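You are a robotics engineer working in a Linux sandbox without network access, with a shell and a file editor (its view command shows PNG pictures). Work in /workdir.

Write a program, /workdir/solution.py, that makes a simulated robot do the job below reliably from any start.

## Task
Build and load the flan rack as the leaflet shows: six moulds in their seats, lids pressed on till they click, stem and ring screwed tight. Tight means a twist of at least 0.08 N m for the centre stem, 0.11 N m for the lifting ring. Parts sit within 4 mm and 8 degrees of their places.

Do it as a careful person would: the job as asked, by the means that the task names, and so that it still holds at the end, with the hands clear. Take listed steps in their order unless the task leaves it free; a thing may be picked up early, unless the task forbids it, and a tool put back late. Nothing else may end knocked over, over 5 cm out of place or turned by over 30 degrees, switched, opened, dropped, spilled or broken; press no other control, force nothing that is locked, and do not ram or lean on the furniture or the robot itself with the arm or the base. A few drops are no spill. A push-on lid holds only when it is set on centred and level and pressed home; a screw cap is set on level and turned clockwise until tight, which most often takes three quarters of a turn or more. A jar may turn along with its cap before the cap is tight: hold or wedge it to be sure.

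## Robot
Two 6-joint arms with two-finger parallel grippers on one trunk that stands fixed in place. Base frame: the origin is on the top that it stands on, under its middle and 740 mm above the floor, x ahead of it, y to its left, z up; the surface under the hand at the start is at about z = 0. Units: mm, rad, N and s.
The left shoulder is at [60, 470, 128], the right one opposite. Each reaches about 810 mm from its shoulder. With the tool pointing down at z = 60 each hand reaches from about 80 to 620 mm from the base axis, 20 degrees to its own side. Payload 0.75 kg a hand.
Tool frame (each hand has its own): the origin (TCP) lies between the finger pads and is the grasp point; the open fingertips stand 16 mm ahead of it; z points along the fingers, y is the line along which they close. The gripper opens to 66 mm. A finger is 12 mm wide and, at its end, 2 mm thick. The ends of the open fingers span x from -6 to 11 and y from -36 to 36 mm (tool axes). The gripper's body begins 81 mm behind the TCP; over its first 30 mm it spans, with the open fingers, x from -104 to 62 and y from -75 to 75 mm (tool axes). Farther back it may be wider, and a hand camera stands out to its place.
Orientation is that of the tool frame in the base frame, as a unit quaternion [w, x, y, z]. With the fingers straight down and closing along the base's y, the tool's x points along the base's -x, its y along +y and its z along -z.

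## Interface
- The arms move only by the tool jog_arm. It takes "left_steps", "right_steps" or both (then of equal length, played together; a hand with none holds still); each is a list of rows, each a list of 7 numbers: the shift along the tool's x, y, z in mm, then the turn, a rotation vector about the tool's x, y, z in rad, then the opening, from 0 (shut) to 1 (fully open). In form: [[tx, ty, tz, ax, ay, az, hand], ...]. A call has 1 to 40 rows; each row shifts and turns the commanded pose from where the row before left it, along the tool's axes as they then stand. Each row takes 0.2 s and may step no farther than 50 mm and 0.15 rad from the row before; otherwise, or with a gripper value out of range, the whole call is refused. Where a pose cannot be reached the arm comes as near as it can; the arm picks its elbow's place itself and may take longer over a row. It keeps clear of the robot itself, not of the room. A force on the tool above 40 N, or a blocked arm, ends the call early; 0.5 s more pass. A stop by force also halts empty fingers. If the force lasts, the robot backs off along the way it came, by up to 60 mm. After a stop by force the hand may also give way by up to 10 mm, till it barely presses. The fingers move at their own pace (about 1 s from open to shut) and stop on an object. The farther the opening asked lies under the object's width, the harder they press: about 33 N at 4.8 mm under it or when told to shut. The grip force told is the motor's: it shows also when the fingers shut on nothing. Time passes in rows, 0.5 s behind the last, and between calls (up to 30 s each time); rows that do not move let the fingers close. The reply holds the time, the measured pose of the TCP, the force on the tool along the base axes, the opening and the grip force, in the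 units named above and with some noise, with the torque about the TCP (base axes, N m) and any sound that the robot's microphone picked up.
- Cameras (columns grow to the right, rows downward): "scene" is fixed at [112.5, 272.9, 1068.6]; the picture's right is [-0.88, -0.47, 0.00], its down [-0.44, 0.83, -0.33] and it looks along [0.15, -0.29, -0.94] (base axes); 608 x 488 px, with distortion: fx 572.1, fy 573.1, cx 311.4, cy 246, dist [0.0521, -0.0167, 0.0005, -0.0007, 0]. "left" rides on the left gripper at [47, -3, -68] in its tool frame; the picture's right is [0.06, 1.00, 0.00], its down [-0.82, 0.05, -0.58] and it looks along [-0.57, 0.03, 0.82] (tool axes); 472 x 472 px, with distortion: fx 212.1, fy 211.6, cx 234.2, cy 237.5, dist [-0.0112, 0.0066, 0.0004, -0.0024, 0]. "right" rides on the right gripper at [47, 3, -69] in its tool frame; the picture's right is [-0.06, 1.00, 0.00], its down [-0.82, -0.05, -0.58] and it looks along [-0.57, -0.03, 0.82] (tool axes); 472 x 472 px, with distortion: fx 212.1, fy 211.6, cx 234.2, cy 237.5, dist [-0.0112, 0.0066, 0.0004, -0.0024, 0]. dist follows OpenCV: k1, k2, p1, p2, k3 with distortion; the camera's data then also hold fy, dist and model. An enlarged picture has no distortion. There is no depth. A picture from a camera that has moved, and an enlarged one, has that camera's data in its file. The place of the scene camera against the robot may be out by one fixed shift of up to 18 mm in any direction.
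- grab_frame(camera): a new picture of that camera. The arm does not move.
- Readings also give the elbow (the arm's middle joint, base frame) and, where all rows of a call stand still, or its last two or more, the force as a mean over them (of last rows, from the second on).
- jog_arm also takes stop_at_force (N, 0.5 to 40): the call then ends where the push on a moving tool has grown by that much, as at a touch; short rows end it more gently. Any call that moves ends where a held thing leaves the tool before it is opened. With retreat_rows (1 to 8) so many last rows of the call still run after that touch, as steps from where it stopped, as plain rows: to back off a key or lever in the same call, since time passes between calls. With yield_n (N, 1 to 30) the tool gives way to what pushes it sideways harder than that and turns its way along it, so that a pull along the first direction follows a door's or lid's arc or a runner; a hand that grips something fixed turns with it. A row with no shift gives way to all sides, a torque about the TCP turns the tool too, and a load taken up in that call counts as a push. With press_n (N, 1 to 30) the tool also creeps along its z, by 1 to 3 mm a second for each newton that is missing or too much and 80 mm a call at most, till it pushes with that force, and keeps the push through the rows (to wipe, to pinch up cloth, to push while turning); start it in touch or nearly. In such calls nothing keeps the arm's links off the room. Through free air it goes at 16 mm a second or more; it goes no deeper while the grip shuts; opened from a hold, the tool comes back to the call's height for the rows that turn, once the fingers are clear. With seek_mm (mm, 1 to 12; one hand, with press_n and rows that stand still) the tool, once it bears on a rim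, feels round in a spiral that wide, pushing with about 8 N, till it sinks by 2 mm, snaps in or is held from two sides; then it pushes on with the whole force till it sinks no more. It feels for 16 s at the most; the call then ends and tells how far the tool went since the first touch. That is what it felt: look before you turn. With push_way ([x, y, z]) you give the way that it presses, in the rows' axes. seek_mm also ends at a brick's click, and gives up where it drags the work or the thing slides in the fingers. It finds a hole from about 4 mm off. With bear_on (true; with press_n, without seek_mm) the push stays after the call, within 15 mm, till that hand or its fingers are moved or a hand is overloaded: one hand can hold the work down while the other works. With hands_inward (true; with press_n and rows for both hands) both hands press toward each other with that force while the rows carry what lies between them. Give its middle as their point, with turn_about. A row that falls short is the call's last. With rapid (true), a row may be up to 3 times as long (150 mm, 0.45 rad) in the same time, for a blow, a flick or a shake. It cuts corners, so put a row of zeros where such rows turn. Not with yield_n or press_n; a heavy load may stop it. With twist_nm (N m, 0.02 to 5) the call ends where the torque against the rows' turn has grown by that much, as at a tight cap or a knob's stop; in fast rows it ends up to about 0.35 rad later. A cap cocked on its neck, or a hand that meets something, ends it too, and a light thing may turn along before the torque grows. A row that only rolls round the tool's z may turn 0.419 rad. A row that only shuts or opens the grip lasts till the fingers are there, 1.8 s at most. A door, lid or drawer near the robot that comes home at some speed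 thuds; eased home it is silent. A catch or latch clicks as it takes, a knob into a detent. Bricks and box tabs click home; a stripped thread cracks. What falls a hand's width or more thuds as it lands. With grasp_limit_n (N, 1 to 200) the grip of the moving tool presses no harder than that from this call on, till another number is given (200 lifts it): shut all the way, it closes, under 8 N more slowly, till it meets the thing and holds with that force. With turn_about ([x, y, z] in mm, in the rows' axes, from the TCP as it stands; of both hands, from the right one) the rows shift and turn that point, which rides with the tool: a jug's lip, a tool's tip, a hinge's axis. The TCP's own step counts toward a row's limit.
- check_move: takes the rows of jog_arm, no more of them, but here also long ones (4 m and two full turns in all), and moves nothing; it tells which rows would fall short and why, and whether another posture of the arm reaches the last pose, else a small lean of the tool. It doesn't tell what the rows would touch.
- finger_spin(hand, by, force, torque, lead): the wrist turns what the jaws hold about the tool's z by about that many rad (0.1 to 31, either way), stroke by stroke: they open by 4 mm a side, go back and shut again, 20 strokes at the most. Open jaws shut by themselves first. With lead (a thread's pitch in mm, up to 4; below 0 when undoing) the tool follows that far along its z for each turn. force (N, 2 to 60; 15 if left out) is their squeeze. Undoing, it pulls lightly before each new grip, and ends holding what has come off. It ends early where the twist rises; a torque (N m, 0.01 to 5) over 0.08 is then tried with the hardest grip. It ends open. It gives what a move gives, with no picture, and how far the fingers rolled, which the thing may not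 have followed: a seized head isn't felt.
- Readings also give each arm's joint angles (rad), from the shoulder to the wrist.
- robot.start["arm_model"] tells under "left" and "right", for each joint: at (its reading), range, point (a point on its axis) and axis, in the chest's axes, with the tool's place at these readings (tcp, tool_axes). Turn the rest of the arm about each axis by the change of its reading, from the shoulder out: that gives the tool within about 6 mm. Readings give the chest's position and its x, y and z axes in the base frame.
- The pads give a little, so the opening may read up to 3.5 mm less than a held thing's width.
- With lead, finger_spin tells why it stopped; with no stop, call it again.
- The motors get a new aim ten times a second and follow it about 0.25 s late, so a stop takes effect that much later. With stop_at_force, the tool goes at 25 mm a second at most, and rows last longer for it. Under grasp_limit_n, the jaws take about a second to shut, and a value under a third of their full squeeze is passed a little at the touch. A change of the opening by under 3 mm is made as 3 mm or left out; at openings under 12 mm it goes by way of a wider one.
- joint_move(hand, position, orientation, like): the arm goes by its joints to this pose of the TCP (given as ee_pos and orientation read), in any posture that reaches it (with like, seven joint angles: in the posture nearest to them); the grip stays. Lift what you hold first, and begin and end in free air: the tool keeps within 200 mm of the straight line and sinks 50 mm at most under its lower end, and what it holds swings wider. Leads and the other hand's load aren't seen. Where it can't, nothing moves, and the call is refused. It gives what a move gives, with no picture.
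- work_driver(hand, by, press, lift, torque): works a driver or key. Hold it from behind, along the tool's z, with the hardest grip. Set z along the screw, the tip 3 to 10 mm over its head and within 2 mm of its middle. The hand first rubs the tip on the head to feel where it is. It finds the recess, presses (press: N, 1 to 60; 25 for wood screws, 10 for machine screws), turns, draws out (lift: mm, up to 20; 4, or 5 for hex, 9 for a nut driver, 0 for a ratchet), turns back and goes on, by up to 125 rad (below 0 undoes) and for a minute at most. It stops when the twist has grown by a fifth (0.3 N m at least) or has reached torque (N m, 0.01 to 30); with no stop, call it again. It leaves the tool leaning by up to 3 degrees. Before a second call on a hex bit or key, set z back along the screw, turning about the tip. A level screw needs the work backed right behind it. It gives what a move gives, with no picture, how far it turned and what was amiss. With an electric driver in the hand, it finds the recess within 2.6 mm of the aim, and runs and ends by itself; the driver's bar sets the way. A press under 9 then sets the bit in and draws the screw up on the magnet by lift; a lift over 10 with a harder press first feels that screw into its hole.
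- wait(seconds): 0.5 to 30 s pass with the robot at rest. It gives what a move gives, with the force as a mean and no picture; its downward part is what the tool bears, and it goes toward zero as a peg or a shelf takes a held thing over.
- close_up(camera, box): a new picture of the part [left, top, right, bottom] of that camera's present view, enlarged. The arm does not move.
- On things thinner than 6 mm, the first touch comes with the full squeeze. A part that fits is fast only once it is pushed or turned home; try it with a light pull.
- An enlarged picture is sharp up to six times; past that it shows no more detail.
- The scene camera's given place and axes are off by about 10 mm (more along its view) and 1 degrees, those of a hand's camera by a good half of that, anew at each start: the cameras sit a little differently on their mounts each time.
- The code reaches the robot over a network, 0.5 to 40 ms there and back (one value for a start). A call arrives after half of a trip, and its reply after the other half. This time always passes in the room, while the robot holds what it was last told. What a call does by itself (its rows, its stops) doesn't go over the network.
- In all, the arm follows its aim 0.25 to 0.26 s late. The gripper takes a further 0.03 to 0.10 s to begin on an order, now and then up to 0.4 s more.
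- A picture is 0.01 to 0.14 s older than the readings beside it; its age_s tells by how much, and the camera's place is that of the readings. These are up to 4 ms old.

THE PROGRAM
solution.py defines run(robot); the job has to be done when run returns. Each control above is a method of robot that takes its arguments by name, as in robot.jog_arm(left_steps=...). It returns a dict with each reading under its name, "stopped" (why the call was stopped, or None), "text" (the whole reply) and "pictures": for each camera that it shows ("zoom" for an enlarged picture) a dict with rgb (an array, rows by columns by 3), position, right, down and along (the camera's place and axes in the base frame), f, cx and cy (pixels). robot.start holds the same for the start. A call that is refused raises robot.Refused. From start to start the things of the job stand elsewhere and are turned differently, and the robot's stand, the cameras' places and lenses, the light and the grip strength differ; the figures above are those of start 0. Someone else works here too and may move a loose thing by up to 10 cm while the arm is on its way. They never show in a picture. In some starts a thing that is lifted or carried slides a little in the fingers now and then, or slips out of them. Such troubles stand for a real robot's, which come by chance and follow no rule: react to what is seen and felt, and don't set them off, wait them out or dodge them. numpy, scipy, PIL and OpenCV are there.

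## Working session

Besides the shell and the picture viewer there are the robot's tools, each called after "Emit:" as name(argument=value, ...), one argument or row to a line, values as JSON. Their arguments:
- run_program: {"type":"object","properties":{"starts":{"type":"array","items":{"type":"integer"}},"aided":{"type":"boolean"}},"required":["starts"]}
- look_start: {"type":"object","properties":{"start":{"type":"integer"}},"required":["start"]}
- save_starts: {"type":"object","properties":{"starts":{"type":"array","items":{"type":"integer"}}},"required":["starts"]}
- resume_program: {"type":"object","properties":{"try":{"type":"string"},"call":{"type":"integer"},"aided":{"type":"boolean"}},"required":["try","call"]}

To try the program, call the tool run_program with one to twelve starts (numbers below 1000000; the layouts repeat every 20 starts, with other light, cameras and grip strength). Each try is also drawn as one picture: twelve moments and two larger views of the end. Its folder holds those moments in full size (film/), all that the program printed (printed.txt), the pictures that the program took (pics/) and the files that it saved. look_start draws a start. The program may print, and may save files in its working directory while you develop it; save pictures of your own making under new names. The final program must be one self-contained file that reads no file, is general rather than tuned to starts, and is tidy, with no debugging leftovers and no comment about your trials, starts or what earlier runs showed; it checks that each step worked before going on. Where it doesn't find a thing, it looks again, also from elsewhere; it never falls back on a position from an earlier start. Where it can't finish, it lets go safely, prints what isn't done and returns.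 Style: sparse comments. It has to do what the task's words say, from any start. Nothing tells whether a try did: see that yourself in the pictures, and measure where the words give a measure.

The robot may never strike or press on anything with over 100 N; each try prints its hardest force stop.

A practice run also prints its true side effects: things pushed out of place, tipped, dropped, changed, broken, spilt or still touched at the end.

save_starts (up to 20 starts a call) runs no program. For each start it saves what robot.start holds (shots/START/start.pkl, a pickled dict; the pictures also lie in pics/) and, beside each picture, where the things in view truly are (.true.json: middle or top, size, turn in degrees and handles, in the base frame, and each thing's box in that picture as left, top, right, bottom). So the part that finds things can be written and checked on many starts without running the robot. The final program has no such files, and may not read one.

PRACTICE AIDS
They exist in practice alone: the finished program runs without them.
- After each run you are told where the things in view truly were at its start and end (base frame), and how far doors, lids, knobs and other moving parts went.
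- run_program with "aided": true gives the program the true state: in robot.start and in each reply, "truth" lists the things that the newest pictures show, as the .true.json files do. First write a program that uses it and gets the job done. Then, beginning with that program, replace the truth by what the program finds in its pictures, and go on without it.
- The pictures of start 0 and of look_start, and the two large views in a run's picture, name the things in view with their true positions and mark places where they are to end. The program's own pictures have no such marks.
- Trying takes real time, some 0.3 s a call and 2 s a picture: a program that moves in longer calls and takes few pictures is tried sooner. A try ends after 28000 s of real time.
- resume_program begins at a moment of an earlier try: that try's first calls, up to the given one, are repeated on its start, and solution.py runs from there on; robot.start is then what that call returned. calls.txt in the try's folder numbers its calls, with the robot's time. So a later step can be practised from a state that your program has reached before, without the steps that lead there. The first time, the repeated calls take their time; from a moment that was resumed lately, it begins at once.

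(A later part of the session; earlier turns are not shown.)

```bash
cd /workdir; cat src/i_eyes.py
```

```text
# ---------------------------------------------------------------- keeping track of things

# For each part: the height at which the pads take it, its width there, and the opening to come with.
GRIPS = {BASE: (23.5, 5.6, 24), UPPER: (12.5, 22, 34), MOULD: (34, 52, 66), LID: (16, 14, 36),
         PILLAR: (57, 14, 36), STEM: (60, 14, 34), SLEEVE: (24, 19, 38), RING: (4, 22, 56)}
# Places of the tool (x, y, lean) from which each arm's side of the table is searched.
SURVEY = {"left": ((240, 170, 0), (380, 210, 8), (380, 420, 8), (230, 400, 0)),
          "right": ((110, -190, 0), (250, -170, 0), (350, -130, 22), (370, -360, 22), (240, -390, 0))}
STOCK = {"left": {MOULD: 6, PILLAR: 3}, "right": {UPPER: 1, LID: 6, STEM: 1, SLEEVE: 1, RING: 1}}


def crowding(gap):
    return 0.1 * (18 - min(gap, 18)) ** 2


def tipping(thing, angle):
    """How far a thing may be tilted from what is believed: a slender one that stands, hardly at all."""
    return 0.025 if thing.shape in (PILLAR, STEM, BASE) and thing.pose.tilt < 0.1 else angle


class Watcher(Table):
    def __init__(self):
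        super().__init__()
        self.base = self.upper = None
        self.scenery = {}

    @property
    def tier(self):
        return self.upper or self.base

    @property
    def covered(self):
        """Whether the upper rack lies loose on the footed one and hides it."""
        return any(apart(rack.pose.p, self.base.pose.p) < 40 for rack in self.loose(UPPER))

    def refit(self, thing, view, spread, least=0.25):
        """Updates a standing thing from a picture; False if it isn't there."""
        shape, guess, view = thing.shape, thing.pose, self.shade(view, thing)
        cover = doubt(guess, Pose(shape.middle(guess)), spread)
        reach = np.clip(2 * max(spread[:3]) * view.f[0] / norm(shape.middle(guess) - view.pose.p), 8, 36)
        reaches = np.geomspace(reach, 2, 4 + (reach > 16))
        fit = fit_shape(shape, guess, [view], cover, reaches)
        if fit.score < 0.36:
            starts = np.random.default_rng(0).multivariate_normal(np.zeros(6), cover, 8)
            fit = max([fit] + [fit_shape(shape, guess, [view], cover, reaches, guess.moved(x)) for x in starts],
                      key=lambda fit: fit.merit)
        log_fit(thing, fit, view)
        if fit.score < least or fit.count < 25:
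            return False
        thing.pose = fit.pose
        return True

    def refit_held(self, arm):
        """Updates how the held part sits in the fingers; False if it isn't seen there."""
        thing = arm.held
        shape, guess, view = thing.shape, thing.pose, self.shade(arm.look(thing.cloud), thing)
        pads = arm.pose @ Pose(PAD)
        firm = doubt(guess, pads, [1, 0.3, 1, 0.01, 0.025, 0.02])
        slid = doubt(guess, pads, [4, 0.5, 5, 0.02, 0.15, 0.05]) + doubt(guess, guess, [0, 0, 0, 0, 0, 0.2])
        fits = [fit_shape(shape, guess, [view], firm, (6, 3, 2)), fit_shape(shape, guess, [view], slid, (24, 12, 6, 3, 2))]
        if max(fit.score for fit in fits) < 0.36:
            starts = np.random.default_rng(0).multivariate_normal(np.zeros(6), 2 * slid, 24)
            fits += [fit_shape(shape, guess, [view], 4 * slid, (24, 12, 6, 3, 2), guess.moved(x)) for x in starts]
        fit = max(fits, key=lambda fit: fit.score * fit.count * (1.12 if fit is fits[0] else 1))
        log_held(arm, fit, view)
        if fit.score > 0.22:
            thing.pose = fit.pose
        return fit.score > 0.22

    @staticmethod
    def holds(arm, thing):
        return abs(arm.opening - GRIPS[thing.shape][1] + 1.5) < 4

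    def check_held(self, arm):
        if not self.holds(arm, arm.held) or not self.refit_held(arm):
            raise Trouble(f"the {arm.held.shape.name} slipped")

    def move_rack(self, pose):
        """Puts the whole rack, level, where its top tier has that pose."""
        top = self.upper.local if self.upper else Pose()
        self.base.pose = level(pose.p - top.p, pose.yaw - top.yaw)

    def sees_rack(self, view, slack=2.5):
        """Updates the whole rack from a picture of its top tier."""
        self.base.pose = self.base.pose + (0.5 - self.base.pose.p[2]) * UP
        tier, local = self.tier, self.tier.local
        if not self.refit(tier, view, [slack, slack, 0.7, 0.002, 0.002, slack / 100]):
            return False
        pose, tier.local = tier.pose, local
        self.move_rack(pose)
        return True

    def centre_mould(self, mould, view):
        """Measures where, within the play of its seat, a mould stands."""
        if self.refit(mould, view, [1.2, 1.2, 0.2, 0.002, 0.002, 0.01], 0.3):
            mould.local = level([*mould.local.p[:2], DECK[mould.carrier.shape] + MOULD_FOOT], mould.local.yaw)

    def check_rack(self, view):
        if not self.sees_rack(view):
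            raise Trouble("the rack is not where it was")

    def find_rack(self, arm):
        """Looks at the rack from above, and for it if it has been moved."""
        tier, was, deck = self.tier, self.tier.pose, DECK[self.tier.shape]

        def likeness(pose):
            self.move_rack(pose)
            return quick_score(tier.shape, pose, self.shade(view, tier))

        for turn in (0, 1, -1):
            view = self.inspect(arm, tier, turn)
            if self.sees_rack(view):
                return view
            view = arm.look()
            poses = [level([*plate.p[:2], was.p[2]], was.yaw + yaw) for plate in find_plates(view, was.p[2] + deck)
                     if apart(plate.p, was.p) < 125 for yaw in np.arange(-56, 60, 8) * DEG]
            if poses:
                self.move_rack(max(poses, key=likeness))
                if self.sees_rack(view, 5):
                    return self.inspect(arm, tier, turn)
            self.move_rack(was)
        raise Trouble("the rack is not to be seen")

    def inspect(self, arm, thing, turn=0.0):
        """A picture of a thing from above, out of the way of everything."""
        target, room = thing.shape.middle(thing.pose), self.gauge(arm)
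        out = bearing(target - arm.chain.shoulder) + turn
        height = max(180, target[2] + 130)

        def spot(yaw, lean):
            poses = (arm.viewpoint(target, out + yaw * DEG, lean * DEG, distance, (0 if arm.held else 10) * DEG)
                     for distance in range(170, 500, 15))
            return next((pose for pose in poses if pose.p[2] > height), Pose())

        def cost(way):
            pose = spot(*way)
            if not 70 < pose.p[0] < 380:
                return np.inf
            return effort(arm, pose) + crowding(room(pose) - 8) + 0.04 * abs(way[0]) + 0.2 * abs(way[1] - 8)

        self.travel(arm, spot(*min(itertools.product((0, -30, 30, -70, 70, -110, 110), (8, -8, 16, 24, 34, 44)), key=cost)))
        return arm.look(thing.cloud)

    def forget(self, thing):
        """Marks a part as one to be looked for; the footed rack is looked for near where it was last."""
        if thing is self.base:
            thing.carrier, thing.local = None, level(thing.pose.p * [1, 1, 0], thing.pose.yaw)
        else:
            self.things.remove(thing)

    def missing(self, arm, shape):
        return STOCK[arm.side][shape] - sum(thing.shape is shape for thing in self.things)

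    def scan(self, arm, shift=(0, 0, 0), yaw=0):
        """Pictures of this arm's side of the table."""
        views = []
        arm.grip = FULL_OPENING
        for x, y, lean in SURVEY[arm.side]:
            self.travel(arm, within_reach(arm, Pose([x, y, 215], pointing(yaw * DEG, lean * DEG)) + shift))
            views += [arm.zoom(box) for box in ((0, 0, 256, 256), (215, 0, 471, 256))]
        return views

    def stands(self, thing, views):
        """Whether pictures, as far as they show its place, bear out where a thing is thought to be."""
        tip = tipping(thing, 0.05)
        fit = fit_shape(thing.shape, thing.pose, [self.shade(view, thing) for view in views], [2, 2, 2, tip, tip, 0.05], (6, 3, 2))
        log("stands", thing.shape.name, thing.pose.p, round(fit.score, 2), fit.count)
        return fit.count < 40 or fit.score > 0.27

    def survey(self, arm, views=()):
        """Finds those loose parts of this arm's side that are missing or no longer where they were."""
        stock, views = STOCK[arm.side], list(views)
        centre = np.array([300, np.sign(arm.chain.shoulder[1]) * 250, 0])
        for shift, yaw in (((0, 0, 0), 0), ((-25, 70, 0), 30), ((-25, -70, 0), -30)):
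            views += self.scan(arm, shift, yaw)
            self.things = [thing for thing in self.things
                           if thing.carrier or thing.shape not in stock or self.stands(thing, views)]
            for fallen, shape in itertools.product((False, True), stock):
                if self.missing(arm, shape) and (not fallen or yaw or arm.side in self.scenery):
                    taken = [(thing.shape, thing.pose) for thing in self.things if not thing.carrier and thing is not self.base]
                    fits = detect(shape, views, centre, (280, 300), self.missing(arm, shape) + 5, taken, fallen)
                    if arm.side in self.scenery:
                        deck = self.tier.pose((DECK[self.tier.shape] - 3) * UP)
                        fits += detect(shape, [self.shade(view, self.tier) for view in views], deck, 80, 3, taken, fallen)
                    for fit in sorted(fits, key=lambda fit: -fit.merit):
                        self.confirm(arm, Thing(shape, fit.pose), fit)
            if not any(self.missing(arm, shape) for shape in stock):
                self.scenery.setdefault(arm.side, (views, [(thing.shape, thing.pose) for thing in self.things]))
                return
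        raise Trouble("not to be found: " + ", ".join(shape.name for shape in stock if self.missing(arm, shape)))

    def is_scenery(self, arm, thing, score):
        """Whether the first pictures showed the same edges, in a place where no part stood."""
        views, parts = self.scenery.get(arm.side, ([], []))
        return (not any(overlap(thing.shape, thing.pose, *part) for part in parts)
                and fit_shape(thing.shape, thing.pose, views, [1.5, 1.5, 1.5, 0.02, 0.02, 0.02], (3, 2)).score > 0.7 * score)

    def confirm(self, arm, thing, fit):
        """Adds a find to the things, a doubtful one only after a closer look."""
        def free():
            return not any(other.shape is thing.shape and norm(other.cloud.mean(0) - thing.cloud.mean(0)) < 12
                           or not other.carrier and other is not self.base and overlap(thing.shape, thing.pose, other.shape, other.pose)
                           for other in self.things)

        if fit.merit > 0.12 and self.missing(arm, thing.shape) and free() and not self.is_scenery(arm, thing, fit.score):
            log("find", thing.shape.name, thing.pose.p, round(thing.pose.tilt / DEG), round(fit.merit, 2), fit.count)
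            tip = tipping(thing, 0.18)
            if fit.merit > 0.42 or self.refit(thing, self.inspect(arm, thing), [5, 5, 3, tip, tip, 0.15], 0.33) and free():
                self.things.append(thing)
```

```bash
cd /workdir; cat src/j_hands.py
```

```text
# ---------------------------------------------------------------- picking and placing

ON_AXIS = np.array([0.5, 0, 10])  # where the fingers take a part that the wrist is to turn
YAWS = np.arange(0, 360, 15) * DEG
ROLL_END = 2.8
# For each part: the heights over its seat at which it first meets its guide and at which the fit gets close,
# and how far off it may be there.
ENTRIES = {STEM: (8, 8, 0.8), MOULD: (5, 5, 1.3), LID: (6, 4.5, 0.6), PILLAR: (14, 14, 0.8),
           UPPER: (70, 60, 0.7), SLEEVE: (46, 36, 0.7), RING: (8, 8, 0.7)}


class Worker(Watcher):
    def grasp_pose(self, thing, yaw, lean, pad=PAD):
        R = pointing(0, lean)
        return thing.pose @ level(UP * GRIPS[thing.shape][0], yaw) @ Pose(-R @ pad, R)

    def holds_on(self, thing):
        """The ways (yaw, lean) to take a thing as it stands or lies."""
        if thing.pose.tilt < 45 * DEG:
            # A wide part is taken leaning, so that the camera sees past it.
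            leans = (13, 21, 30, 38) if thing.shape in (MOULD, LID) else (0, 10, 20, 30)
            return list(itertools.product(YAWS, np.array(leans) * DEG))
        flat = bearing(thing.pose.R.T @ UP)
        leans = np.arange(62 if thing.shape is RING else 50, 85, 4) * DEG
        ways = itertools.product((flat, flat + np.pi), np.r_[leans, -leans])
        return [way for way in ways if self.grasp_pose(thing, *way).axis[2] < -np.cos(38 * DEG)]

    def pick(self, arm, thing, support=None, seat=None):
        """Takes a thing, after a close look at it, in a way that suits its seat, and lifts it a little."""
        height, _, opening = GRIPS[thing.shape]
        room = self.gauge(arm, opening, ignore=[thing], floor=-30)

        @functools.cache
        def later(lean):
            local = self.grasp_pose(thing, 0, lean).inv @ thing.pose
            return min(self.way_in(arm, thing, local, support, seat, YAWS[::2])[0], 500) if support else 0

        def cost(way):
            poses = [self.grasp_pose(thing, *way) + rise * UP for rise in (0, 20, 45)]
            return (effort(arm, *poses[::2]) + crowding(min(map(room, poses)))
                    + 30 * abs(way[1]) + 8 * (way[1] < 0) + later(way[1]))

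        way = min(self.holds_on(thing), key=cost)
        arm.grip = opening
        self.travel(arm, self.grasp_pose(thing, *way) + 45 * UP)
        tip = tipping(thing, 0.08)
        for rise, slack in ((24, 5), (0, 2)):
            if not self.refit(thing, arm.look(thing.cloud), [slack, slack, 2, tip, tip, 0.05]):
                self.forget(thing)
                raise Trouble(f"the {thing.shape.name} is not where it was")
            goal = self.grasp_pose(thing, *way)
            arm.lower(goal + rise * UP, learn=1 if rise else 0.7)
        self.shut_on(arm, thing, goal)
        arm.held, thing.home = thing, thing.pose
        thing.hand_to(arm)
        # The fingers centre the part and square it to their faces.
        centre = thing.local(UP * height) * [1, 0, 1]
        R = swing(thing.local.axis, unit(thing.local.axis * [1, 0, 1])) @ thing.local.R
        thing.local = Pose(centre - R[:, 2] * height, R)
        arm.lift(34 * UP)
        self.check_held(arm)

    def shut_on(self, arm, thing, goal):
        for _ in range(3):
            if (np.abs(goal.inv(arm.pose(PAD)) - PAD) < [1.2, 1.5, 2]).all():
                break
            arm.lower(goal)
        arm.set_grip(0)
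        if not self.holds(arm, thing):
            arm.set_grip(GRIPS[thing.shape][2])
            raise Trouble(f"the fingers missed the {thing.shape.name}")

    def set_down(self, arm, pose):
        """Sets the held part down loose."""
        thing = arm.held
        goal = pose @ thing.local.inv
        self.travel(arm, goal + 36 * UP)
        arm.lower(goal + 18 * UP, learn=1)
        arm.lower(goal + 3 * UP)
        self.sink(arm, lambda: thing.pose.p[2] - pose.p[2] + 3, 5)
        self.release(arm, None)
        arm.lift(60 * UP, speed=15)

    def outward(self, thing, target):
        """On the upper tier a part comes in from the side, past the ring."""
        return (target.p - self.base.pose.p) * [0.3, 0.3, 0] * bool(self.upper) * (thing.shape in (MOULD, LID))

    def blindness(self, arm, tool, shape, local, support):
        """A cost for what the camera would miss, from that pose, of the rack, of a mould and of the held part."""
        view, tier = arm.eye(tool), self.tier
        view.blockers = [(other.shape, other.pose) for other in self.things if isinstance(other.carrier, Thing)
                         and other is not tier and other is not support and other.pose.p[2] > tier.pose.p[2]]
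        cost = 50 * (1 - view.shows((tool @ local)(shape.cloud[::4])).mean())
        view.blockers += [(Fingers(GRIPS[shape][1]), tool), (shape, tool @ local)]
        circle = np.array([heading(a) for a in YAWS])
        cost += 40 * max(0.35 - view.shows(tier.pose(BASE.radius * circle + DECK[tier.shape] * UP)).mean(), 0)
        if support.shape is MOULD:
            cost += 30 * max(0.5 - view.shows(support.pose(MOULD.radius * circle + MOULD.height * UP)).mean(), 0)
        return cost

    def way_in(self, arm, thing, local, support, seat, yaws):
        """The cost and the yaw of the best way to bring a part, held so, onto its seat."""
        first, close, _ = ENTRIES[thing.shape]
        room = self.gauge(arm, GRIPS[thing.shape][2], ignore=[thing], floor=0, load=False)
        outward = self.outward(thing, support.pose @ seat)

        def cost(yaw):
            home = support.pose @ seat @ level(0 * UP, yaw) @ local.inv
            poses = [home, home + (close + 20) * UP, home + (first + 36) * UP + outward]
            total = effort(arm, *poses) + crowding(min(map(room, poses)))
            if total < np.inf and thing.shape is not UPPER:
                looks = [home + (first + 18) * UP + shift for shift in (0, outward)]
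                total += np.mean([self.blindness(arm, tool, thing.shape, local, support) for tool in looks])
            return total

        return min((cost(yaw), yaw) for yaw in yaws)

    def place(self, arm, support, seat):
        """Sets the held part on a seat of the support."""
        thing, held_at = arm.held, arm.held.local.axis
        first, close, slack = ENTRIES[thing.shape]

        def tool(height, bias=0):
            return support.pose @ seat @ level(height * UP + bias, yaw) @ thing.local.inv

        def offset():
            return (support.pose @ seat).inv(thing.pose.p)

        def look():
            self.check_held(arm)
            if thing.local.axis @ held_at < np.cos(12 * DEG):
                raise Trouble(f"the {thing.shape.name} has turned in the fingers")
            if thing.shape is not UPPER:
                view = arm.look(self.tier.cloud)
                self.check_rack(view)
                if support.shape is MOULD:
                    self.centre_mould(support, view)

        if norm(offset()[:2]) < 4 and offset()[2] < close and self.push_home(arm, support, seat):
            return
        outward = self.outward(thing, support.pose @ seat)
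        cost, yaw = self.way_in(arm, thing, thing.local, support, seat, YAWS[::8] if thing.shape is UPPER else YAWS)
        log("yaw", yaw / DEG, cost)
        self.travel(arm, tool(first + 32) + outward)
        look()
        arm.lower(tool(first + 18) + outward, 1, outward)
        # Each miss makes the spot that was tried less likely to be the right one.
        spots = block(np.arange(-4, 4.1, 0.25), np.arange(-4, 4.1, 0.25), [0])
        odds = np.exp(-0.5 * (norm(spots, axis=1) / 1.2) ** 2)
        drift = np.zeros(3)
        for _ in range(12):
            look()
            bias = spots[odds.argmax()] - drift
            for attempt in range(7):
                arm.lower(tool(close + 4, bias), free=outward)
                tried = offset()
                if apart(tried, bias) < slack + 0.1 * attempt and close + 1 < tried[2] < close + 7:
                    break
            log("offset", attempt, tried, bias)
            if self.push_home(arm, support, seat):
                return
            log("STUCK", thing.shape.name, offset())
            drift = (offset() - tried) * [0.5, 0.5, 0]
            odds *= 1 - 0.7 * np.exp(-0.5 * (norm((spots - tried - drift)[:, :2], axis=1) / 1.0) ** 2)
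            arm.relax()
            arm.lift((first + 18 - offset()[2]) * UP)
        raise Trouble(f"the {thing.shape.name} doesn't go into its place")

    def sink(self, arm, height, rim=0.0):
        """Lowers the held part till its height is gone or it sticks, gently near the rim; gives the height left."""
        start, top, force = arm.aim, height(), 0
        lead = np.clip(top - rim + 3, 4, 9)
        while height() > 1.2 and force <= (15 if 4 < height() < rim - 4 else 6):
            before = height()
            arm.bear_down(start, top - before + min(lead, before + 2), force)
            gain = before - height()
            log("sink", round(before, 1), round(height(), 1), round(lead, 1), force)
            # An aim far ahead of a stuck part would push it sideways, so force takes the place of lead.
            lead, force = (7, 0) if gain > 0.7 * lead else (2.5, 3 if gain > 1 else force + 3)
        return height()

    def push_home(self, arm, support, seat):
        thing, clicks = arm.held, arm.clicks
        rim = ENTRIES[thing.shape][1]

        def height():
            return (support.pose @ seat).inv(thing.pose.p)[2]

        if thing.shape is LID:
            return self.sink(arm, height, rim) < 3 and self.snap(arm, clicks)
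        if thing.shape is not UPPER:
            return self.sink(arm, height, rim) < 3.2
        if self.sink(arm, lambda: height() - 13, rim - 13) > 3:
            return False
        arm.bear_down(arm.aim, 0, turn=wrap(support.pose.yaw - thing.pose.yaw, TURN / 3))
        # If the upper rack lands on the pillars' pins, it is turned to and fro till they find their holes.
        self.sink(arm, height, 9)
        for turn in np.array([2.5, -5, 7.5, -10, 12.5, -15]) * DEG:
            if height() > 3.2:
                log("JIGGLE", height())
                arm.bear_down(arm.aim, 0, turn=turn)
                if height() < 7:
                    self.sink(arm, height, 11)
        return height() < 3.2

    def snap(self, arm, clicks):
        """Pushes down, a little harder each time, till one more click has been heard."""
        start = arm.aim
        for force in range(3, 40, 3):
            if arm.clicks == clicks:
                reply = arm.bear_down(start, 0, force)
                log("press", force, arm.pose(PAD), reply[arm.side + "_ft_force"])
                if reply["stopped"] or reply[arm.side + "_ft_force"][2] > 35:
                    break
        return arm.clicks > clicks

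    def release(self, arm, carrier):
        thing = arm.held
        arm.relax()
        thing.hand_to(carrier)
        arm.held = None
        arm.set_grip(GRIPS[thing.shape][2])

    def leave(self, arm, support, seat):
        """Lets go, backs off and sees that the part sits in its place."""
        thing = arm.held
        self.release(arm, support)
        thing.local = seat @ level(0 * UP, thing.local.yaw)
        arm.lift(30 * unit(UP - arm.pose.axis))
        view = arm.look(np.vstack([self.tier.cloud, thing.cloud]))
        if thing.shape is not UPPER:
            self.sees_rack(view)
        # The upper rack hides the rest, and may have dragged it along.
        play = {UPPER: 10, LID: 5}.get(thing.shape, 3.5)
        spread = [0.4 * play, 0.4 * play, 4, 0.03, 0.03, 0.04]
        seen = self.refit(thing, view, spread) or self.refit(thing, self.inspect(arm, thing), spread)
        pose, (x, y, z) = thing.pose, thing.local.p - seat.p
        log("seated", thing.shape.name, thing.local.p - seat.p, thing.local.tilt / DEG)
        if not seen or np.hypot(x, y) > play or z > 3.5 or thing.local.tilt > 4 * DEG:
            thing.hand_to(None)
            raise Trouble(f"the {thing.shape.name} is not in its place")
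        thing.local = seat @ level(0 * UP, thing.local.yaw)
        if thing.shape is MOULD:
            self.centre_mould(thing, view)
        if thing.shape is UPPER:
            self.upper = thing
            self.move_rack(pose)
        return thing

    def regrip(self, arm, thing):
        """Takes a screwed part anew, with the wrist wound back."""
        arm.grip = GRIPS[thing.shape][2]
        options = [(arm.chain.reach(self.grasp_pose(thing, yaw, 0, ON_AXIS)), yaw)
                   for yaw in (YAWS[::12] if thing.shape is RING else YAWS)]
        yaw = min((q[5], yaw) for q, yaw in options if q is not None and q[5] > -ROLL_END)[1]
        above = self.grasp_pose(thing, yaw, 0, ON_AXIS) + 18 * UP
        if apart(arm.pose.p, above.p) < 8 and arm.pose.axis[2] < -0.995:
            arm.lift((above.p - arm.pose.p)[2] * UP)
            arm.roll(arm.chain.reach(above, margin=0)[5] - arm.aim[5], 0.35)
        else:
            self.travel(arm, above + 40 * UP)
            arm.go(above)
        view = arm.look()
        self.check_rack(view)
        self.refit(thing, view, [0.5, 0.5, 2, 0.01, 0.01, 0.1], 0.14)
        log("screwed", thing.local.p)
        goal = self.grasp_pose(thing, yaw, 0, ON_AXIS)
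        arm.lower(goal)
        self.shut_on(arm, thing, goal)
        arm.bear_down(arm.aim, 4)

    def find_loop(self, arm, ring):
        """Sees how the ring is turned, since the fingers may have slipped on it."""
        view = self.shade(arm.look(ring.cloud), ring)
        ring.pose = max((ring.pose @ level(0 * UP, yaw) for yaw in np.arange(-90, 90, 5) * DEG),
                        key=lambda pose: quick_score(RING, pose, view))

    def screw(self, arm, thing, twist, home):
        """Turns a part clockwise, stroke by stroke, till it is down at its home height and takes that twist."""
        stops = 0
        for _ in range(24):
            self.regrip(arm, thing)
            start = arm.q[5]
            if stops:
                stopped = arm.roll(0.9, 0.03, twist_nm=twist + 0.01)["stopped"]
            else:
                stopped = arm.roll(ROLL_END - arm.aim[5], 0.16, twist_nm=0.06)["stopped"]
            stops = stops + 1 if stopped else 0
            if stops > 1:
                # A stop lets the wrist spring back, so the last pull has none: the fingers slip before it can strip.
                arm.roll(0.4, 0.04)
                log("PULL", arm.robot.wait(seconds=0.5)[arm.side + "_wrist_torque"], (arm.aim - arm.q)[5])
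            thing.local = thing.local @ level(0 * UP, start - arm.q[5])
            arm.relax()
            arm.set_grip(GRIPS[thing.shape][2])
            if thing.shape is RING:
                self.find_loop(arm, thing)
            if stops > (1 if thing.local.p[2] < home + 2 else 3):
                arm.lift(60 * UP)
                return
        raise Trouble(f"the {thing.shape.name} doesn't get tight")
```

```bash
cd /workdir; cat src/k_job.py; cat sm.sh lg.sh ov.py dev.py
```

```text
# ---------------------------------------------------------------- the job

CALIBRATION_VIEWS = ((0, -10, 0, 270), (-70, -10, 15, 230), (-70, -10, -15, 260), (0, 15, 0, 220), (0, -10, 20, 240),
                     (70, -10, 15, 260), (70, -10, -15, 230), (0, -25, 0, 220), (0, -10, -20, 240), (0, 0, 0, 190))


class Job(Worker):
    def __init__(self, robot):
        super().__init__()
        self.robot = robot
        self.left, self.right = Arm(robot, "left"), Arm(robot, "right")

    def other(self, arm):
        return self.right if arm is self.left else self.left

    def park(self, arm):
        spot = Pose([240, np.sign(arm.chain.shoulder[1]) * 340, 215], pointing(0))
        if norm(arm.pose.p - spot.p) > 30:
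            self.travel(arm, spot)

    def use(self, arm):
        self.park(self.other(arm))
        return arm

    def sight_base(self, arm):
        for x, y in ((240, 90), (330, 60), (220, -30), (150, 60), (330, 190)):
            arm.go(within_reach(arm, Pose([x, y * np.sign(arm.chain.shoulder[1]), 230], pointing(0))))
            for fit in find_racks(arm.look(), BASE):
                return fit.pose.p * [1, 1, 0]
        raise Trouble("the footed rack is not to be seen")

    def calibrate(self, arm):
        """Looks at the footed rack from all sides to learn how far the arm's readings are off."""
        centre = self.base.pose.p if self.base else self.sight_base(arm)
        for _ in range(4):
            arm.chain.errors[:] = 0
            out, sightings, views = bearing(centre - arm.chain.shoulder), [], []
            for yaw, lean, side, distance in CALIBRATION_VIEWS:
                for tilt in np.arange(0, 55, 5) * DEG:
                    turn = Pose(centre, rot(np.cross(heading(out), UP) * tilt) @ rot(heading(out) * side * DEG))
                    goal = turn @ arm.viewpoint(0 * UP, out + yaw * DEG, lean * DEG, distance)
                    goal.p[2] = max(goal.p[2], 190)
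                    if arm.chain.reach(goal) is not None:
                        arm.go(goal)
                        views.append(arm.look())
                        for fit in find_racks(views[-1], BASE)[:1]:
                            sightings.append((arm.q, views[-1].pose.inv @ fit.pose))
                        break
            if len(sightings) >= 8:
                for view in views:
                    view.pose, view.blockers = arm.chain.told_mount, []
                fingers = fit_shape(Fingers(arm.opening), Pose(), views[::2], [5, 5, 5, 0.01, 0.01, 0.015], (24, 12, 6, 3, 2))
                fingers = arm.chain.told_mount.inv @ fingers.pose
                rack, fitting = arm.chain.calibrate(sightings, fingers)
                if self.base and apart(rack.p, self.base.pose.p) < 35:
                    rack, fitting = arm.chain.calibrate(sightings, fingers, self.base.pose)
                if fitting.sum() >= 8 and fitting[-2:].any():
                    self.things = [thing for thing in self.things if thing is not self.base]
                    self.base = Thing(BASE, rack)
                    self.things.append(self.base)
                    return
            centre = self.sight_base(arm)
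        raise Trouble(f"the {arm.side} arm's camera and readings don't agree")

    def prepare(self):
        for arm in (self.left, self.right):
            self.calibrate(self.use(arm))
            self.survey(arm)
        self.fence()

    def persist(self, arm, step, *args):
        """Does a step, and after trouble takes stock and does it again."""
        for failures in range(7):
            try:
                if failures:
                    self.recover(arm, failures)
                return step(self.use(arm), *args)
            except (Trouble, ValueError) as trouble:
                log("TROUBLE", repr(trouble))
                if failures == 6:
                    raise
                print(f"{trouble}: looking again")

    def back_off(self, arm):
        """Rises clear, with the fingers open if they are empty."""
        arm.relax()
        if arm.held and not self.holds(arm, arm.held):
            self.forget(arm.held)
            arm.held = None
        if not arm.held:
            arm.set_grip(max(arm.grip, min(arm.opening + 20, FULL_OPENING)))
        arm.lift(np.clip(230 - arm.pose.p[2], 0, 70) * UP)

    def recover(self, arm, failures):
        self.back_off(arm)
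        if arm.held and arm.held.shape is not STEM and (arm.held.shape in DECK or failures > 1):
            self.set_down(arm, arm.held.home)
        if not self.covered:
            self.find_rack(arm)
        if any(self.missing(arm, shape) for shape in STOCK[arm.side]):
            self.survey(arm, [arm.look()])

    def centre_base(self, arm):
        """Carries the footed rack to where both arms reach all over it."""
        base = self.base
        cloud = np.vstack([thing.cloud for thing in self.things if thing is not base])

        def cost(spot):
            gap = norm(cloud[:, :2] - spot[:2], axis=1).min() - BASE.radius
            return apart(spot, (215, 0)) + abs(spot[1]) + 4 * max(30 - gap, 0)

        spot = min((np.array([x, y, 0.0]) for x in range(175, 270, 10) for y in range(-40, 41, 10)), key=cost)
        self.pick(arm, base)
        self.set_down(arm, level(spot, base.pose.yaw - wrap(base.pose.yaw - np.pi / 3, TURN / 3)))
        self.check_rack(arm.look())

    def install(self, arm, shape, support, seat):
        """Fetches a part and leaves it on its seat."""
        if not arm.held:
            if shape is UPPER and not self.covered:
                self.find_rack(arm)
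            thing = min(self.loose(shape), key=lambda thing: apart(thing.pose.p, support.pose(seat)))
            self.pick(arm, thing, support, Pose(seat))
        self.place(arm, support, Pose(seat))
        return self.leave(arm, support, Pose(seat))

    def fit(self, shape, support, seat):
        arm = self.left if shape in STOCK["left"] else self.right
        return self.persist(arm, self.install, shape, support, seat)

    def fit_base(self):
        self.persist(min((self.left, self.right), key=lambda arm: apart(arm.chain.shoulder, self.base.pose.p)),
                     self.centre_base)

    def fit_stem(self):
        self.persist(self.right, self.screw, self.fit(STEM, self.base, 20 * UP), 0.08, 16)

    def fit_moulds(self):
        for seat in SEATS:
            self.fit(MOULD, self.tier, seat + (DECK[self.tier.shape] + MOULD_FOOT) * UP)

    def fit_lids(self):
        for mould in self.carried(self.tier):
            if mould.shape is MOULD:
                self.fit(LID, mould, LID_FOOT * UP)

    def fit_pillars(self):
        for peg in PEGS:
            self.fit(PILLAR, self.base, peg + 16 * UP)

    def fit_upper(self):
        self.fit(UPPER, self.base, 84 * UP)

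    def fit_sleeve(self):
        self.fit(SLEEVE, self.upper, 24 * UP)

    def fit_ring(self):
        self.persist(self.right, self.screw, self.fit(RING, self.upper, 62 * UP), 0.11, 58)

    def steps(self):
        return [("finding the parts", self.prepare), ("setting out the footed rack", self.fit_base),
                ("the centre stem", self.fit_stem), ("the lower moulds", self.fit_moulds),
                ("the lower lids", self.fit_lids), ("the pillars", self.fit_pillars),
                ("the upper rack", self.fit_upper), ("the sleeve", self.fit_sleeve), ("the lifting ring", self.fit_ring),
                ("the upper moulds", self.fit_moulds), ("the upper lids", self.fit_lids)]

    def finish(self):
        """Puts back whatever is still held and takes both hands clear."""
        for arm in sorted((self.left, self.right), key=lambda arm: abs(arm.pose.p[1])):
            self.back_off(arm)
            if arm.held:
                self.set_down(arm, arm.held.home)
            self.park(arm)


def run(robot):
    job = Job(robot)
    failures = (Trouble, ValueError, robot.Refused)
    steps = job.steps()
    try:
        while steps:
            steps[0][1]()
            steps.pop(0)
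        print("The rack is built and loaded.")
    except failures as trouble:
        print(f"Stopped: {trouble}. Not done: {', '.join(name for name, _ in steps)}.")
    try:
        job.finish()
    except failures as trouble:
        print(f"The hands are not parked: {trouble}.")
#!/bin/bash
for d in runs/$1; do echo "== $d"; grep -E "${2:-CHECK|JIGGLE|STUCK|SLID|Trouble|Error|stopped|crack|thud|TROUBLE|WEAK}" $d/log.txt | grep -Ev 'raise|except' | sed -E 's/([a-z ]*WEAK [0-9./]*) .*/\1/; s/(WEAK 0)\.([0-9]{2})/\1,\2/; s/([0-9]\.[0-9])[0-9]+/\1/g; s/\[ +/[/g; s/ +/ /g; s/CHECKPOINT ([a-z0-9]*) t=/<\1>/; s/> jog_arm.*(heard|stopped)/\1/; s/stopped in row.*torque grew.*/twist/; s/^ ?([0-9]+) (seated|offset|heard: snap)/\2/; s/seated //; s/refit //' | cut -c1-120 | tr '\n' ';' | sed 's/heard: snap;/!/g'; echo; done
#!/bin/bash
# run from to [grep -v pattern]
awk -v a=$2 -v b=$3 '$1+0>=a && $1+0<=b' runs/$1/log.txt | grep -Ev "${4:-zzzz}" | sed -E 's/ trail .*//; s/\[ +/[/g; s/ +/ /g; s/footed rack/base/' | cut -c1-${W:-170}
import sys,glob,numpy as np
from PIL import Image
from viz import grid
d='runs/'+sys.argv[1]
fs=[f for n in sys.argv[2:] for f in sorted(glob.glob(f'{d}/ov/{n if "_" in n else n.zfill(4)}*'))]
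grid([np.array(Image.open(f).convert('RGB').resize((470,470))) for f in fs],'tmp/m1.png',min(len(fs),3))
import sys; sys.path.insert(0,'/workdir')
import pickle, json, glob
from core import *
from viz import grid
np.set_printoptions(precision=2,suppress=True,linewidth=200)
def overlay(view,items,scale=2,crop=True,pad=25):
    im=cv2.resize(view.rgb.astype(np.uint8),None,fx=scale,fy=scale,interpolation=cv2.INTER_CUBIC);allp=[]
    for sh,pose in items:
        px=outline(sh,pose,view,4)[1];allp.append(px)
        for q in px: cv2.circle(im,tuple(int(round(v)) for v in (q*scale+(scale-1)/2)),1,(0,255,0),-1)
    if crop and len(np.vstack(allp)):
        a=np.vstack(allp);lo=np.maximum(a.min(0)-pad,0)*scale;hi=(a.max(0)+pad)*scale
        im=im[int(lo[1]):int(hi[1]),int(lo[0]):int(hi[0])]
    return im
def tune(make,g,sets,free,steps=(1.,.5,.25,.1),sp=[1,1,1,.02,.02,.02]):
    g=dict(g)
    def ev(g,keep=False):
        sh=make(g);tot=0
        for s in sets:
            f=fit_shape(sh,s[1],s[0],sp,(2,2));tot+=f.score
            if keep:s[1]=f.pose
        return tot/len(sets)
    for st in steps:
        for k in free:
            c=[(ev({**g,k:g[k]+d*st}),d) for d in(-2,-1,0,1,2)]
            g[k]=round(g[k]+max(c)[1]*st,2);sc=ev(g,True)
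        print(round(sc,3),g)
    return g
def multistart(sh,guess,views,sp=4,n=40,reaches=(12,6,3,2)):
    r=np.random.default_rng(0)
    fs=[fit_shape(sh,guess.moved(np.r_[r.normal(0,sp,3),r.normal(0,.02,3)]),views,[6,6,6,.05,.05,.05],reaches) for k in range(n)]
    return max(fs,key=lambda f:f.score*f.count**.5)
def readq(ch,read,side,view=None):
    q=np.array(read[side+'_joint angles'])[JOINTS]
    return ch.refine(view.told@ch.told_mount.inv if view else reported_pose(read,side),q)
def trueview(C,sn,p):
    v=View(p);ch=C[sn,p['cam']];v.tool=ch.true(readq(ch,p['read'],p['cam'],v))[0];v.pose=v.tool@ch.mount();return v
def rectify(v,origin,ex,ez,xr,zr,s=5,step=10):
    X,Z=np.meshgrid(np.arange(xr[0],xr[1],1/s),np.arange(zr[1],zr[0],-1/s))
    im=sample(v.rgb,v.project(origin+X[...,None]*ex+Z[...,None]*ez));im=(255*(im/255)**.6).astype(np.uint8)
    for x in range(-200,200,step):
        for z in range(-200,200,step):
            if xr[0]<=x<xr[1] and zr[0]<z<=zr[1]: cv2.circle(im,(int((x-xr[0])*s),int((zr[1]-z)*s)),2 if x==0 or z==0 else 1,(255,0,0) if x==0 or z==0 else (0,255,0),-1)
    return im
from PIL import Image
def loadview(png):
    j=json.load(open(png[:-4]+'.json'));j['rgb']=np.array(Image.open(png).convert('RGB'));return View(j)
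def truth(sn):
    T=[]
    for f in glob.glob(f'shots/{sn%20}/pics/*.true.json'):
        for t in json.load(open(f))['things']:
            if all(norm(np.subtract(t['centre'],u['centre']))>3 for u in T):T.append(t)
    return T
def survey(f):
    S=pickle.load(open(f'runs/{f}/survey.pkl','rb'));V={'left':[],'right':[]}
    for h,v in S['views']: v.rgb=v.rgb.astype(np.float32);v.field=None;V[h].append(v)
    T=truth(int(f.split('start')[1]));off=S['rack'].p-[t for t in T if t['name'].startswith('footed')][0]['centre'];off[2]=0
    for t in T:t['p']=t['centre']+off
    return S,V,T
SURV=['007_start0','007_start1','008_start10','008_start18','008_start7','008_start5']
class _U(pickle.Unpickler):
    def persistent_load(s,k):
        import core
        return None if k=='robot' else getattr(core,k)
def loadjob(path): return _U(open('/workdir/runs/'+path,'rb')).load()[1]
def runview(job,png,side=None):
    v=loadview(png);j=json.load(open(png[:-4]+'.json'))
    for arm in ([getattr(job,side)] if side else (job.left,job.right)):
        ch=copy.copy(arm.chain);ch.errors=np.zeros(18);q=ch.reach(v.told@ch.told_mount.inv,margin=-.2)
        if q is not None:
            v.tool=arm.chain.true(q)[0];v.pose=v.tool@arm.chain.mount();return v
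def pics(run,a,b=None):
    return [f for f in sorted(glob.glob(f'runs/{run}/pics/*.png')) if a<=int(f.split('/')[-1].split('_')[0])<=(b or a)]
def saved(run,pat):
    out=[]
    for f in sorted(glob.glob(f'runs/{run}/vw/{pat}*')):
        sh,pose,v=_U(open(f,'rb')).load();v.rgb=cv2.imdecode(v.rgb,1);v.name=f.split('/')[-1];out.append((sh,pose,v))
    return out
def v_set(v,d):
    v.__dict__.update(d)
    if v.__dict__.pop('packed',0):v.rgb=cv2.imdecode(v.rgb,1)
View.__setstate__=v_set
import core;core.log=print
```

```bash
cd /workdir; W=190 ./lg.sh 027_start9 215 345 'sink|lower|stands' | head -120
```

```text
 216 held mould 0.60/420 pad [2.3 0.0 10.4] axis [-13.1 -0.2] moved [0.0 0.0 -0.0] [-0.1 0.0 -0.1] open 51.3
 217 refit base 0.51/279 [216.0 -0.5 1.4] t0.0 y60 moved [0.0 -0.1 0.9] [-0.0 -0.0 -0.1]
 218 offset 0 [-0.7 -0.2 8.6] [0.0 0.0 0.0]
 223 lift left [-1.7 3.0 29.8] miss [0.3 -0.5 -0.2]
 224 refit base 0.53/552 [215.7 -0.1 1.5] t0.1 y60 moved [-0.3 0.4 1.0] [-0.1 -0.1 -0.0]
 224 refit mould 0.65/433 [192.1 40.7 17.9] t0.3 y-45 moved [-0.2 0.1 -0.6] [-0.3 -0.2 0.0]
 224 seated mould [0.0 0.2 -0.6] 0.3322490156318119
 224 refit mould 0.65/428 [191.9 40.9 18.1] t0.1 y-45 moved [-0.3 0.3 -0.4] [-0.1 -0.1 -0.0]
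 225 travel left [395.8 334.0 99.4] t166.8 y-15 miss [-1.1 -2.5 4.2] room 30 t=374
 226 refit mould 0.62/436 [395.9 333.1 9.3] t0.1 y0 moved [0.2 -0.9 -0.8] [0.1 0.0 -0.0]
 228 refit mould 0.62/433 [395.7 333.2 8.9] t0.2 y0 moved [-0.2 0.1 -0.4] [-0.1 -0.0 0.0]
 231 > jog_arm {} [377.3, 331.8, 85.2] [-0.6, -0.6, -2.4] [0.05, -0.03, 0.05] 26.7 stopped in row 6 (left hand): the held thing left the tool; the commanded pose is now the measured one
 231 TROUBLE Trouble('the left arm was stopped: stopped in row 6 (left hand): the held thing left the tool; the commanded pose is now the measured one')
 234 lift left [0.0 0.0 70.0] miss [1.1 0.5 2.2]
 235 travel left [206.3 38.6 191.4] t164.0 y-72 miss [3.5 4.7 -4.3] room 30 t=391
 236 refit base 0.60/672 [216.2 0.0 1.9] t0.1 y60 moved [0.5 0.2 1.4] [-0.1 -0.0 0.0]
 238 travel left [240.0 170.0 215.0] t180.0 y0 miss [-0.3 -3.1 -2.9] room 30 t=394
 241 travel left [380.0 210.0 215.0] t172.0 y0 miss [-2.9 0.4 0.4] room 30 t=396
 244 travel left [380.0 420.0 215.0] t172.0 y0 miss [2.0 -2.4 -1.2] room 30 t=399
 247 travel left [230.0 400.0 215.0] t180.0 y0 miss [0.4 1.1 0.7] room 30 t=401
 249 find mould [363.6 366.8 3.3] 6 0.23 598
 250 travel left [355.6 374.9 187.6] t172.0 y-18 miss [-3.6 -0.8 -1.4] room 30 t=406
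 251 refit mould WEAK 0.16/437 [362.9 360.3 2.4] t10.4 y-0 moved [-0.6 -6.5 -0.9] [-3.9 3.0 -0.4]
 251 find mould [34.4 -30.0 1.3] 6 0.2 64
 252 travel left [93.6 55.8 186.0] t146.0 y-123 miss [2.7 3.8 -5.6] room 30 t=412
 253 refit mould WEAK 0.12/443 [30.4 -35.7 2.7] t8.1 y-0 moved [-4.1 -5.7 1.4] [0.8 4.1 -0.8]
 253 find mould [190.4 53.6 42.1] 174 0.16 259
 254 travel left [192.4 65.1 186.6] t172.0 y-72 miss [-2.1 2.5 -3.4] room 30 t=444
 255 refit mould WEAK 0.14/305 [188.4 46.7 39.1] t164.7 y-59 moved [-2.0 -6.9 -3.0] [11.4 -1.5 1.2]
 256 travel left [215.0 240.0 215.0] t180.0 y0 miss [0.7 -2.4 -1.1] room 30 t=449
 259 travel left [355.0 280.0 215.0] t172.0 y30 miss [-4.5 -1.0 -2.6] room 30 t=451
 262 travel left [355.0 490.0 215.0] t172.0 y30 miss [0.7 -2.0 -3.5] room 30 t=454
 265 travel left [205.0 470.0 215.0] t180.0 y0 miss [0.7 2.2 0.5] room 30 t=456
 267 find mould [366.2 367.1 -1.2] 1 0.2 1106
 268 travel left [357.1 373.8 183.2] t172.0 y-19 miss [-3.6 3.5 -0.8] room 30 t=464
 269 refit mould WEAK 0.18/444 [362.0 359.8 -2.4] t14.5 y-1 moved [-4.2 -7.3 -1.2] [-8.7 11.5 -1.1]
 269 find mould [34.4 -30.0 1.3] 6 0.2 64
 270 travel left [93.6 55.8 186.0] t146.0 y-123 miss [2.8 4.1 -5.9] room 30 t=470
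 271 refit mould WEAK 0.11/442 [31.2 -38.4 5.3] t21.6 y0 moved [-3.2 -8.4 4.0] [-15.5 4.8 0.6]
 271 find mould [381.9 349.0 29.1] 80 0.49 963
 271 survey left 
 273 travel left [353.1 377.9 87.1] t149.6 y135 miss [0.9 -1.2 3.0] room 18 t=509
 274 refit mould 0.57/410 [381.7 347.5 29.9] t80.3 y-135 moved [-0.2 -1.6 0.7] [0.1 0.1 -0.1]
 276 refit mould 0.58/403 [381.7 347.5 29.7] t80.3 y-135 moved [-0.0 0.0 -0.1] [0.0 0.0 -0.0]
 281 lift left [0.0 0.0 34.0] miss [1.5 -0.3 2.6]
 282 held mould 0.56/239 pad [1.6 0.0 9.1] axis [-44.7 -0.8] moved [-0.6 0.5 0.1] [-0.2 1.4 0.8] open 49.8
 282 yaw 0.0 45.02707914983506
 282 TROUBLE Trouble("the left arm can't get there")
 284 lift left [0.0 0.0 70.0] miss [-0.3 -1.2 1.8]
 285 travel left [353.9 375.4 78.7] t151.0 y134 miss [1.5 -0.2 3.2] room 17 t=532
 294 lift left [0.0 0.0 60.0] miss [1.0 0.5 4.0]
 296 travel left [216.0 10.9 181.4] t172.0 y-72 miss [3.5 0.0 -0.1] room 21 t=555
 297 refit base 0.63/578 [216.3 0.0 1.2] t0.1 y60 moved [0.1 -0.0 0.7] [-0.1 -0.0 0.0]
 299 travel left [355.0 375.1 86.4] t148.9 y136 miss [-0.6 -2.7 5.0] room 18 t=568
 300 refit mould 0.55/408 [385.3 346.2 29.7] t80.3 y-135 moved [1.1 -0.3 0.8] [0.6 0.5 0.1]
 302 refit mould 0.56/404 [385.6 346.1 29.4] t80.3 y-135 moved [0.3 -0.1 -0.3] [0.0 0.0 -0.0]
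 305 lift left [0.0 0.0 34.0] miss [0.6 -1.1 2.0]
 306 held mould 0.56/239 pad [-0.7 0.0 9.6] axis [-44.8 0.2] moved [-1.1 -0.1 -0.4] [0.2 1.7 -0.1] open 49.8
 306 yaw 45.0 2.620136086674417
 307 travel left [185.1 -42.8 94.6] t128.6 y16 miss [4.3 -2.9 0.4] room 15 t=589
 308 held mould 0.43/239 pad [-0.7 -0.0 9.7] axis [-44.8 0.1] moved [0.0 0.0 0.1] [-0.1 0.1 -0.0] open 49.8
 309 refit base 0.51/398 [213.9 -0.4 1.2] t0.3 y60 moved [-2.4 -0.4 0.7] [-0.2 -0.1 0.1]
 310 > jog_arm {} [186.3, -24.0, 77.2] [1.7, 0.8, 2.6] [0.09, 0.02, 0.0] 49.8 the left forearm leant on something, up to 6 N
 311 held mould 0.39/236 pad [-0.7 -0.0 9.6] axis [-44.8 0.1] moved [-0.0 -0.0 -0.0] [-0.0 -0.1 -0.0] open 49.8
 312 refit base 0.43/384 [214.1 -0.3 0.9] t0.3 y60 moved [0.2 0.1 0.4] [-0.2 -0.1 -0.0]
 313 > jog_arm {} [187.7, -23.1, 69.3] [1.3, -1.9, 4.1] [0.12, -0.01, 0.02] 49.8 the left forearm leant on something, up to 11 N
 314 > jog_arm {} [188.2, -20.3, 70.9] [3.8, -2.5, 1.2] [0.11, 0.03, 0.0] 49.8 left hand out of reach, approached as far as the arm can: row 6 (row 6: the arm would meet the robot's body; sh
 315 > jog_arm {} [187.8, -23.0, 70.5] [2.6, -3.4, 1.1] [0.09, -0.06, 0.0] 49.8 the left forearm leant on something, up to 9 N
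 316 > jog_arm {} [187.7, -22.4, 69.3] [3.1, -8.1, 2.0] [0.07, 0.01, 0.02] 49.8 the left forearm leant on something, up to 12 N
 317 > jog_arm {} [187.2, -21.9, 70.9] [3.0, -3.2, 2.4] [-0.01, 0.03, -0.1] 49.8 the left forearm leant on something, up to 11 N
 318 > jog_arm {} [186.5, -23.7, 72.6] [2.3, -4.0, 3.5] [0.11, 0.02, 0.03] 49.8 the left forearm leant on something, up to 11 N
 319 > jog_arm {} [187.3, -21.4, 72.8] [3.2, -2.8, 2.7] [-0.07, 0.01, -0.07] 49.8 the left forearm leant on something, up to 12 N
 319 offset 6 [9.5 -8.3 13.8] [0.0 0.0 0.0]
 320 > jog_arm {} [187.3, -21.3, 72.8] [3.0, -0.7, 2.4] [-0.02, 0.03, -0.04] 49.8 the left forearm leant on something, up to 9 N
 321 > jog_arm {} [186.8, -20.3, 72.3] [3.0, -5.1, 2.0] [-0.06, -0.05, -0.02] 49.8 the left forearm leant on something, up to 11 N
 322 > jog_arm {} [186.6, -20.0, 71.8] [2.8, -6.3, 2.5] [0.02, 0.01, 0.03] 49.8 the left forearm leant on something, up to 11 N
 322 STUCK mould [10.6 -6.7 12.7]
 323 > jog_arm {} [186.7, -16.5, 74.2] [0.3, -0.4, -1.2] [-0.09, 0.07, 0.02] 49.8 the left forearm leant on something, up to 11 N
 324 lift left [0.0 0.0 8.0] miss [-3.3 -0.1 9.8]
 325 held mould 0.42/239 pad [-0.7 0.0 9.7] axis [-44.8 0.1] moved [0.0 0.0 0.0] [0.1 0.1 0.1] open 49.8
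 326 refit base 0.47/387 [213.9 -0.3 1.2] t0.2 y60 moved [-0.2 -0.0 0.7] [-0.2 -0.1 0.1]
 327 > jog_arm {} [183.5, -29.9, 87.7] [2.0, -0.6, 4.5] [0.08, 0.0, 0.0] 49.8 the left forearm leant on something, up to 9 N
 328 > jog_arm {} [184.9, -27.4, 78.8] [2.5, -1.4, 3.9] [0.11, -0.01, 0.0] 49.8 the left forearm leant on something, up to 11 N
 329 > jog_arm {} [185.3, -25.9, 75.9] [2.5, -2.8, 2.9] [0.08, 0.02, 0.0] 49.8 the left forearm leant on something, up to 11 N
 330 > jog_arm {} [185.8, -25.0, 78.0] [2.3, 2.7, 3.8] [0.08, 0.02, 0.0] 49.8 the left forearm leant on something, up to 11 N
 331 > jog_arm {} [184.5, -25.7, 77.3] [2.3, 0.6, 3.4] [0.14, 0.02, -0.03] 49.8 the left forearm leant on something, up to 11 N
 332 > jog_arm {} [186.9, -24.0, 73.3] [2.3, 7.4, 2.7] [-0.02, 0.07, -0.09] 49.8 the left forearm leant on something, up to 12 N
 333 > jog_arm {} [186.6, -24.2, 71.3] [2.0, -4.0, 3.5] [0.05, 0.0, 0.04] 49.8 the left forearm leant on something, up to 11 N
 333 offset 6 [6.9 -8.9 12.0] [-0.5 -0.8 0.0]
 334 > jog_arm {} [186.7, -24.0, 71.1] [1.2, -3.4, 2.9] [0.07, 0.03, 0.02] 49.8 the left forearm leant on something, up to 10 N
 335 > jog_arm {} [186.5, -22.7, 71.7] [3.0, 0.7, 2.5] [-0.06, -0.04, -0.06] 49.8 the left forearm leant on something, up to 9 N
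 336 > jog_arm {} [186.0, -22.2, 70.3] [2.3, 1.8, 3.4] [-0.07, 0.04, -0.03] 49.8 the left forearm leant on something, up to 11 N
 337 > jog_arm {} [186.3, -21.7, 70.6] [2.5, 5.2, 3.2] [0.02, 0.12, 0.11] 49.8 the left forearm leant on something, up to 11 N
 338 > jog_arm {} [186.4, -22.6, 70.2] [2.7, -0.1, 2.7] [0.06, -0.01, -0.01] 49.8 the left forearm leant on something, up to 10 N
 338 STUCK mould [8.7 -7.6 10.7]
 339 > jog_arm {} [185.8, -21.6, 74.6] [1.4, 9.1, 0.1] [-0.08, 0.05, 0.0] 49.8 the left forearm leant on something, up to 10 N
 340 lift left [0.0 0.0 7.8] miss [-4.8 -4.0 11.3]
 341 held mould 0.42/239 pad [-0.7 -0.0 9.7] axis [-44.8 0.1] moved [-0.0 -0.0 0.0] [-0.1 -0.0 -0.1] open 49.8
 342 refit base 0.47/406 [214.1 -0.2 1.2] t0.2 y60 moved [0.2 0.1 0.7] [-0.2 -0.1 -0.0]
 343 > jog_arm {} [187.9, -25.3, 73.5] [1.9, -2.1, 4.0] [0.07, 0.02, 0.01] 49.8 the left forearm leant on something, up to 11 N
 344 > jog_arm {} [187.6, -25.0, 73.0] [1.2, 1.5, 3.2] [0.1, 0.02, 0.01] 49.8 the left forearm leant on something, up to 10 N
 345 > jog_arm {} [187.6, -24.0, 71.1] [1.8, -1.1, 3.8] [0.07, -0.02, 0.0] 49.8 the left forearm leant on something, up to 10 N
```

```bash
cd /workdir; ls runs/027_start9 runs/027_start9/film; ls runs | tail -15
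```

```text
runs/027_start9:
calls.txt
ck_centre.pkl
ck_prepare.pkl
ck_stem.pkl
d.pkl
film
film.png
log.txt
ov
pics
printed.txt
scan_249.pkl
scan_267.pkl
solution.py
sv_237.pkl
vw

runs/027_start9/film:
00_0s.png
01_36s.png
02_85s.png
03_127s.png
04_184s.png
05_322s.png
06_470s.png
07_736s.png
08_859s.png
09_1015s.png
10_1250s.png
11_1416s.png
026_start18
026_start5
026_start7
027_start111
027_start112
027_start114
027_start115
027_start116
027_start117
027_start2
027_start3
027_start4
027_start6
027_start8
027_start9
```

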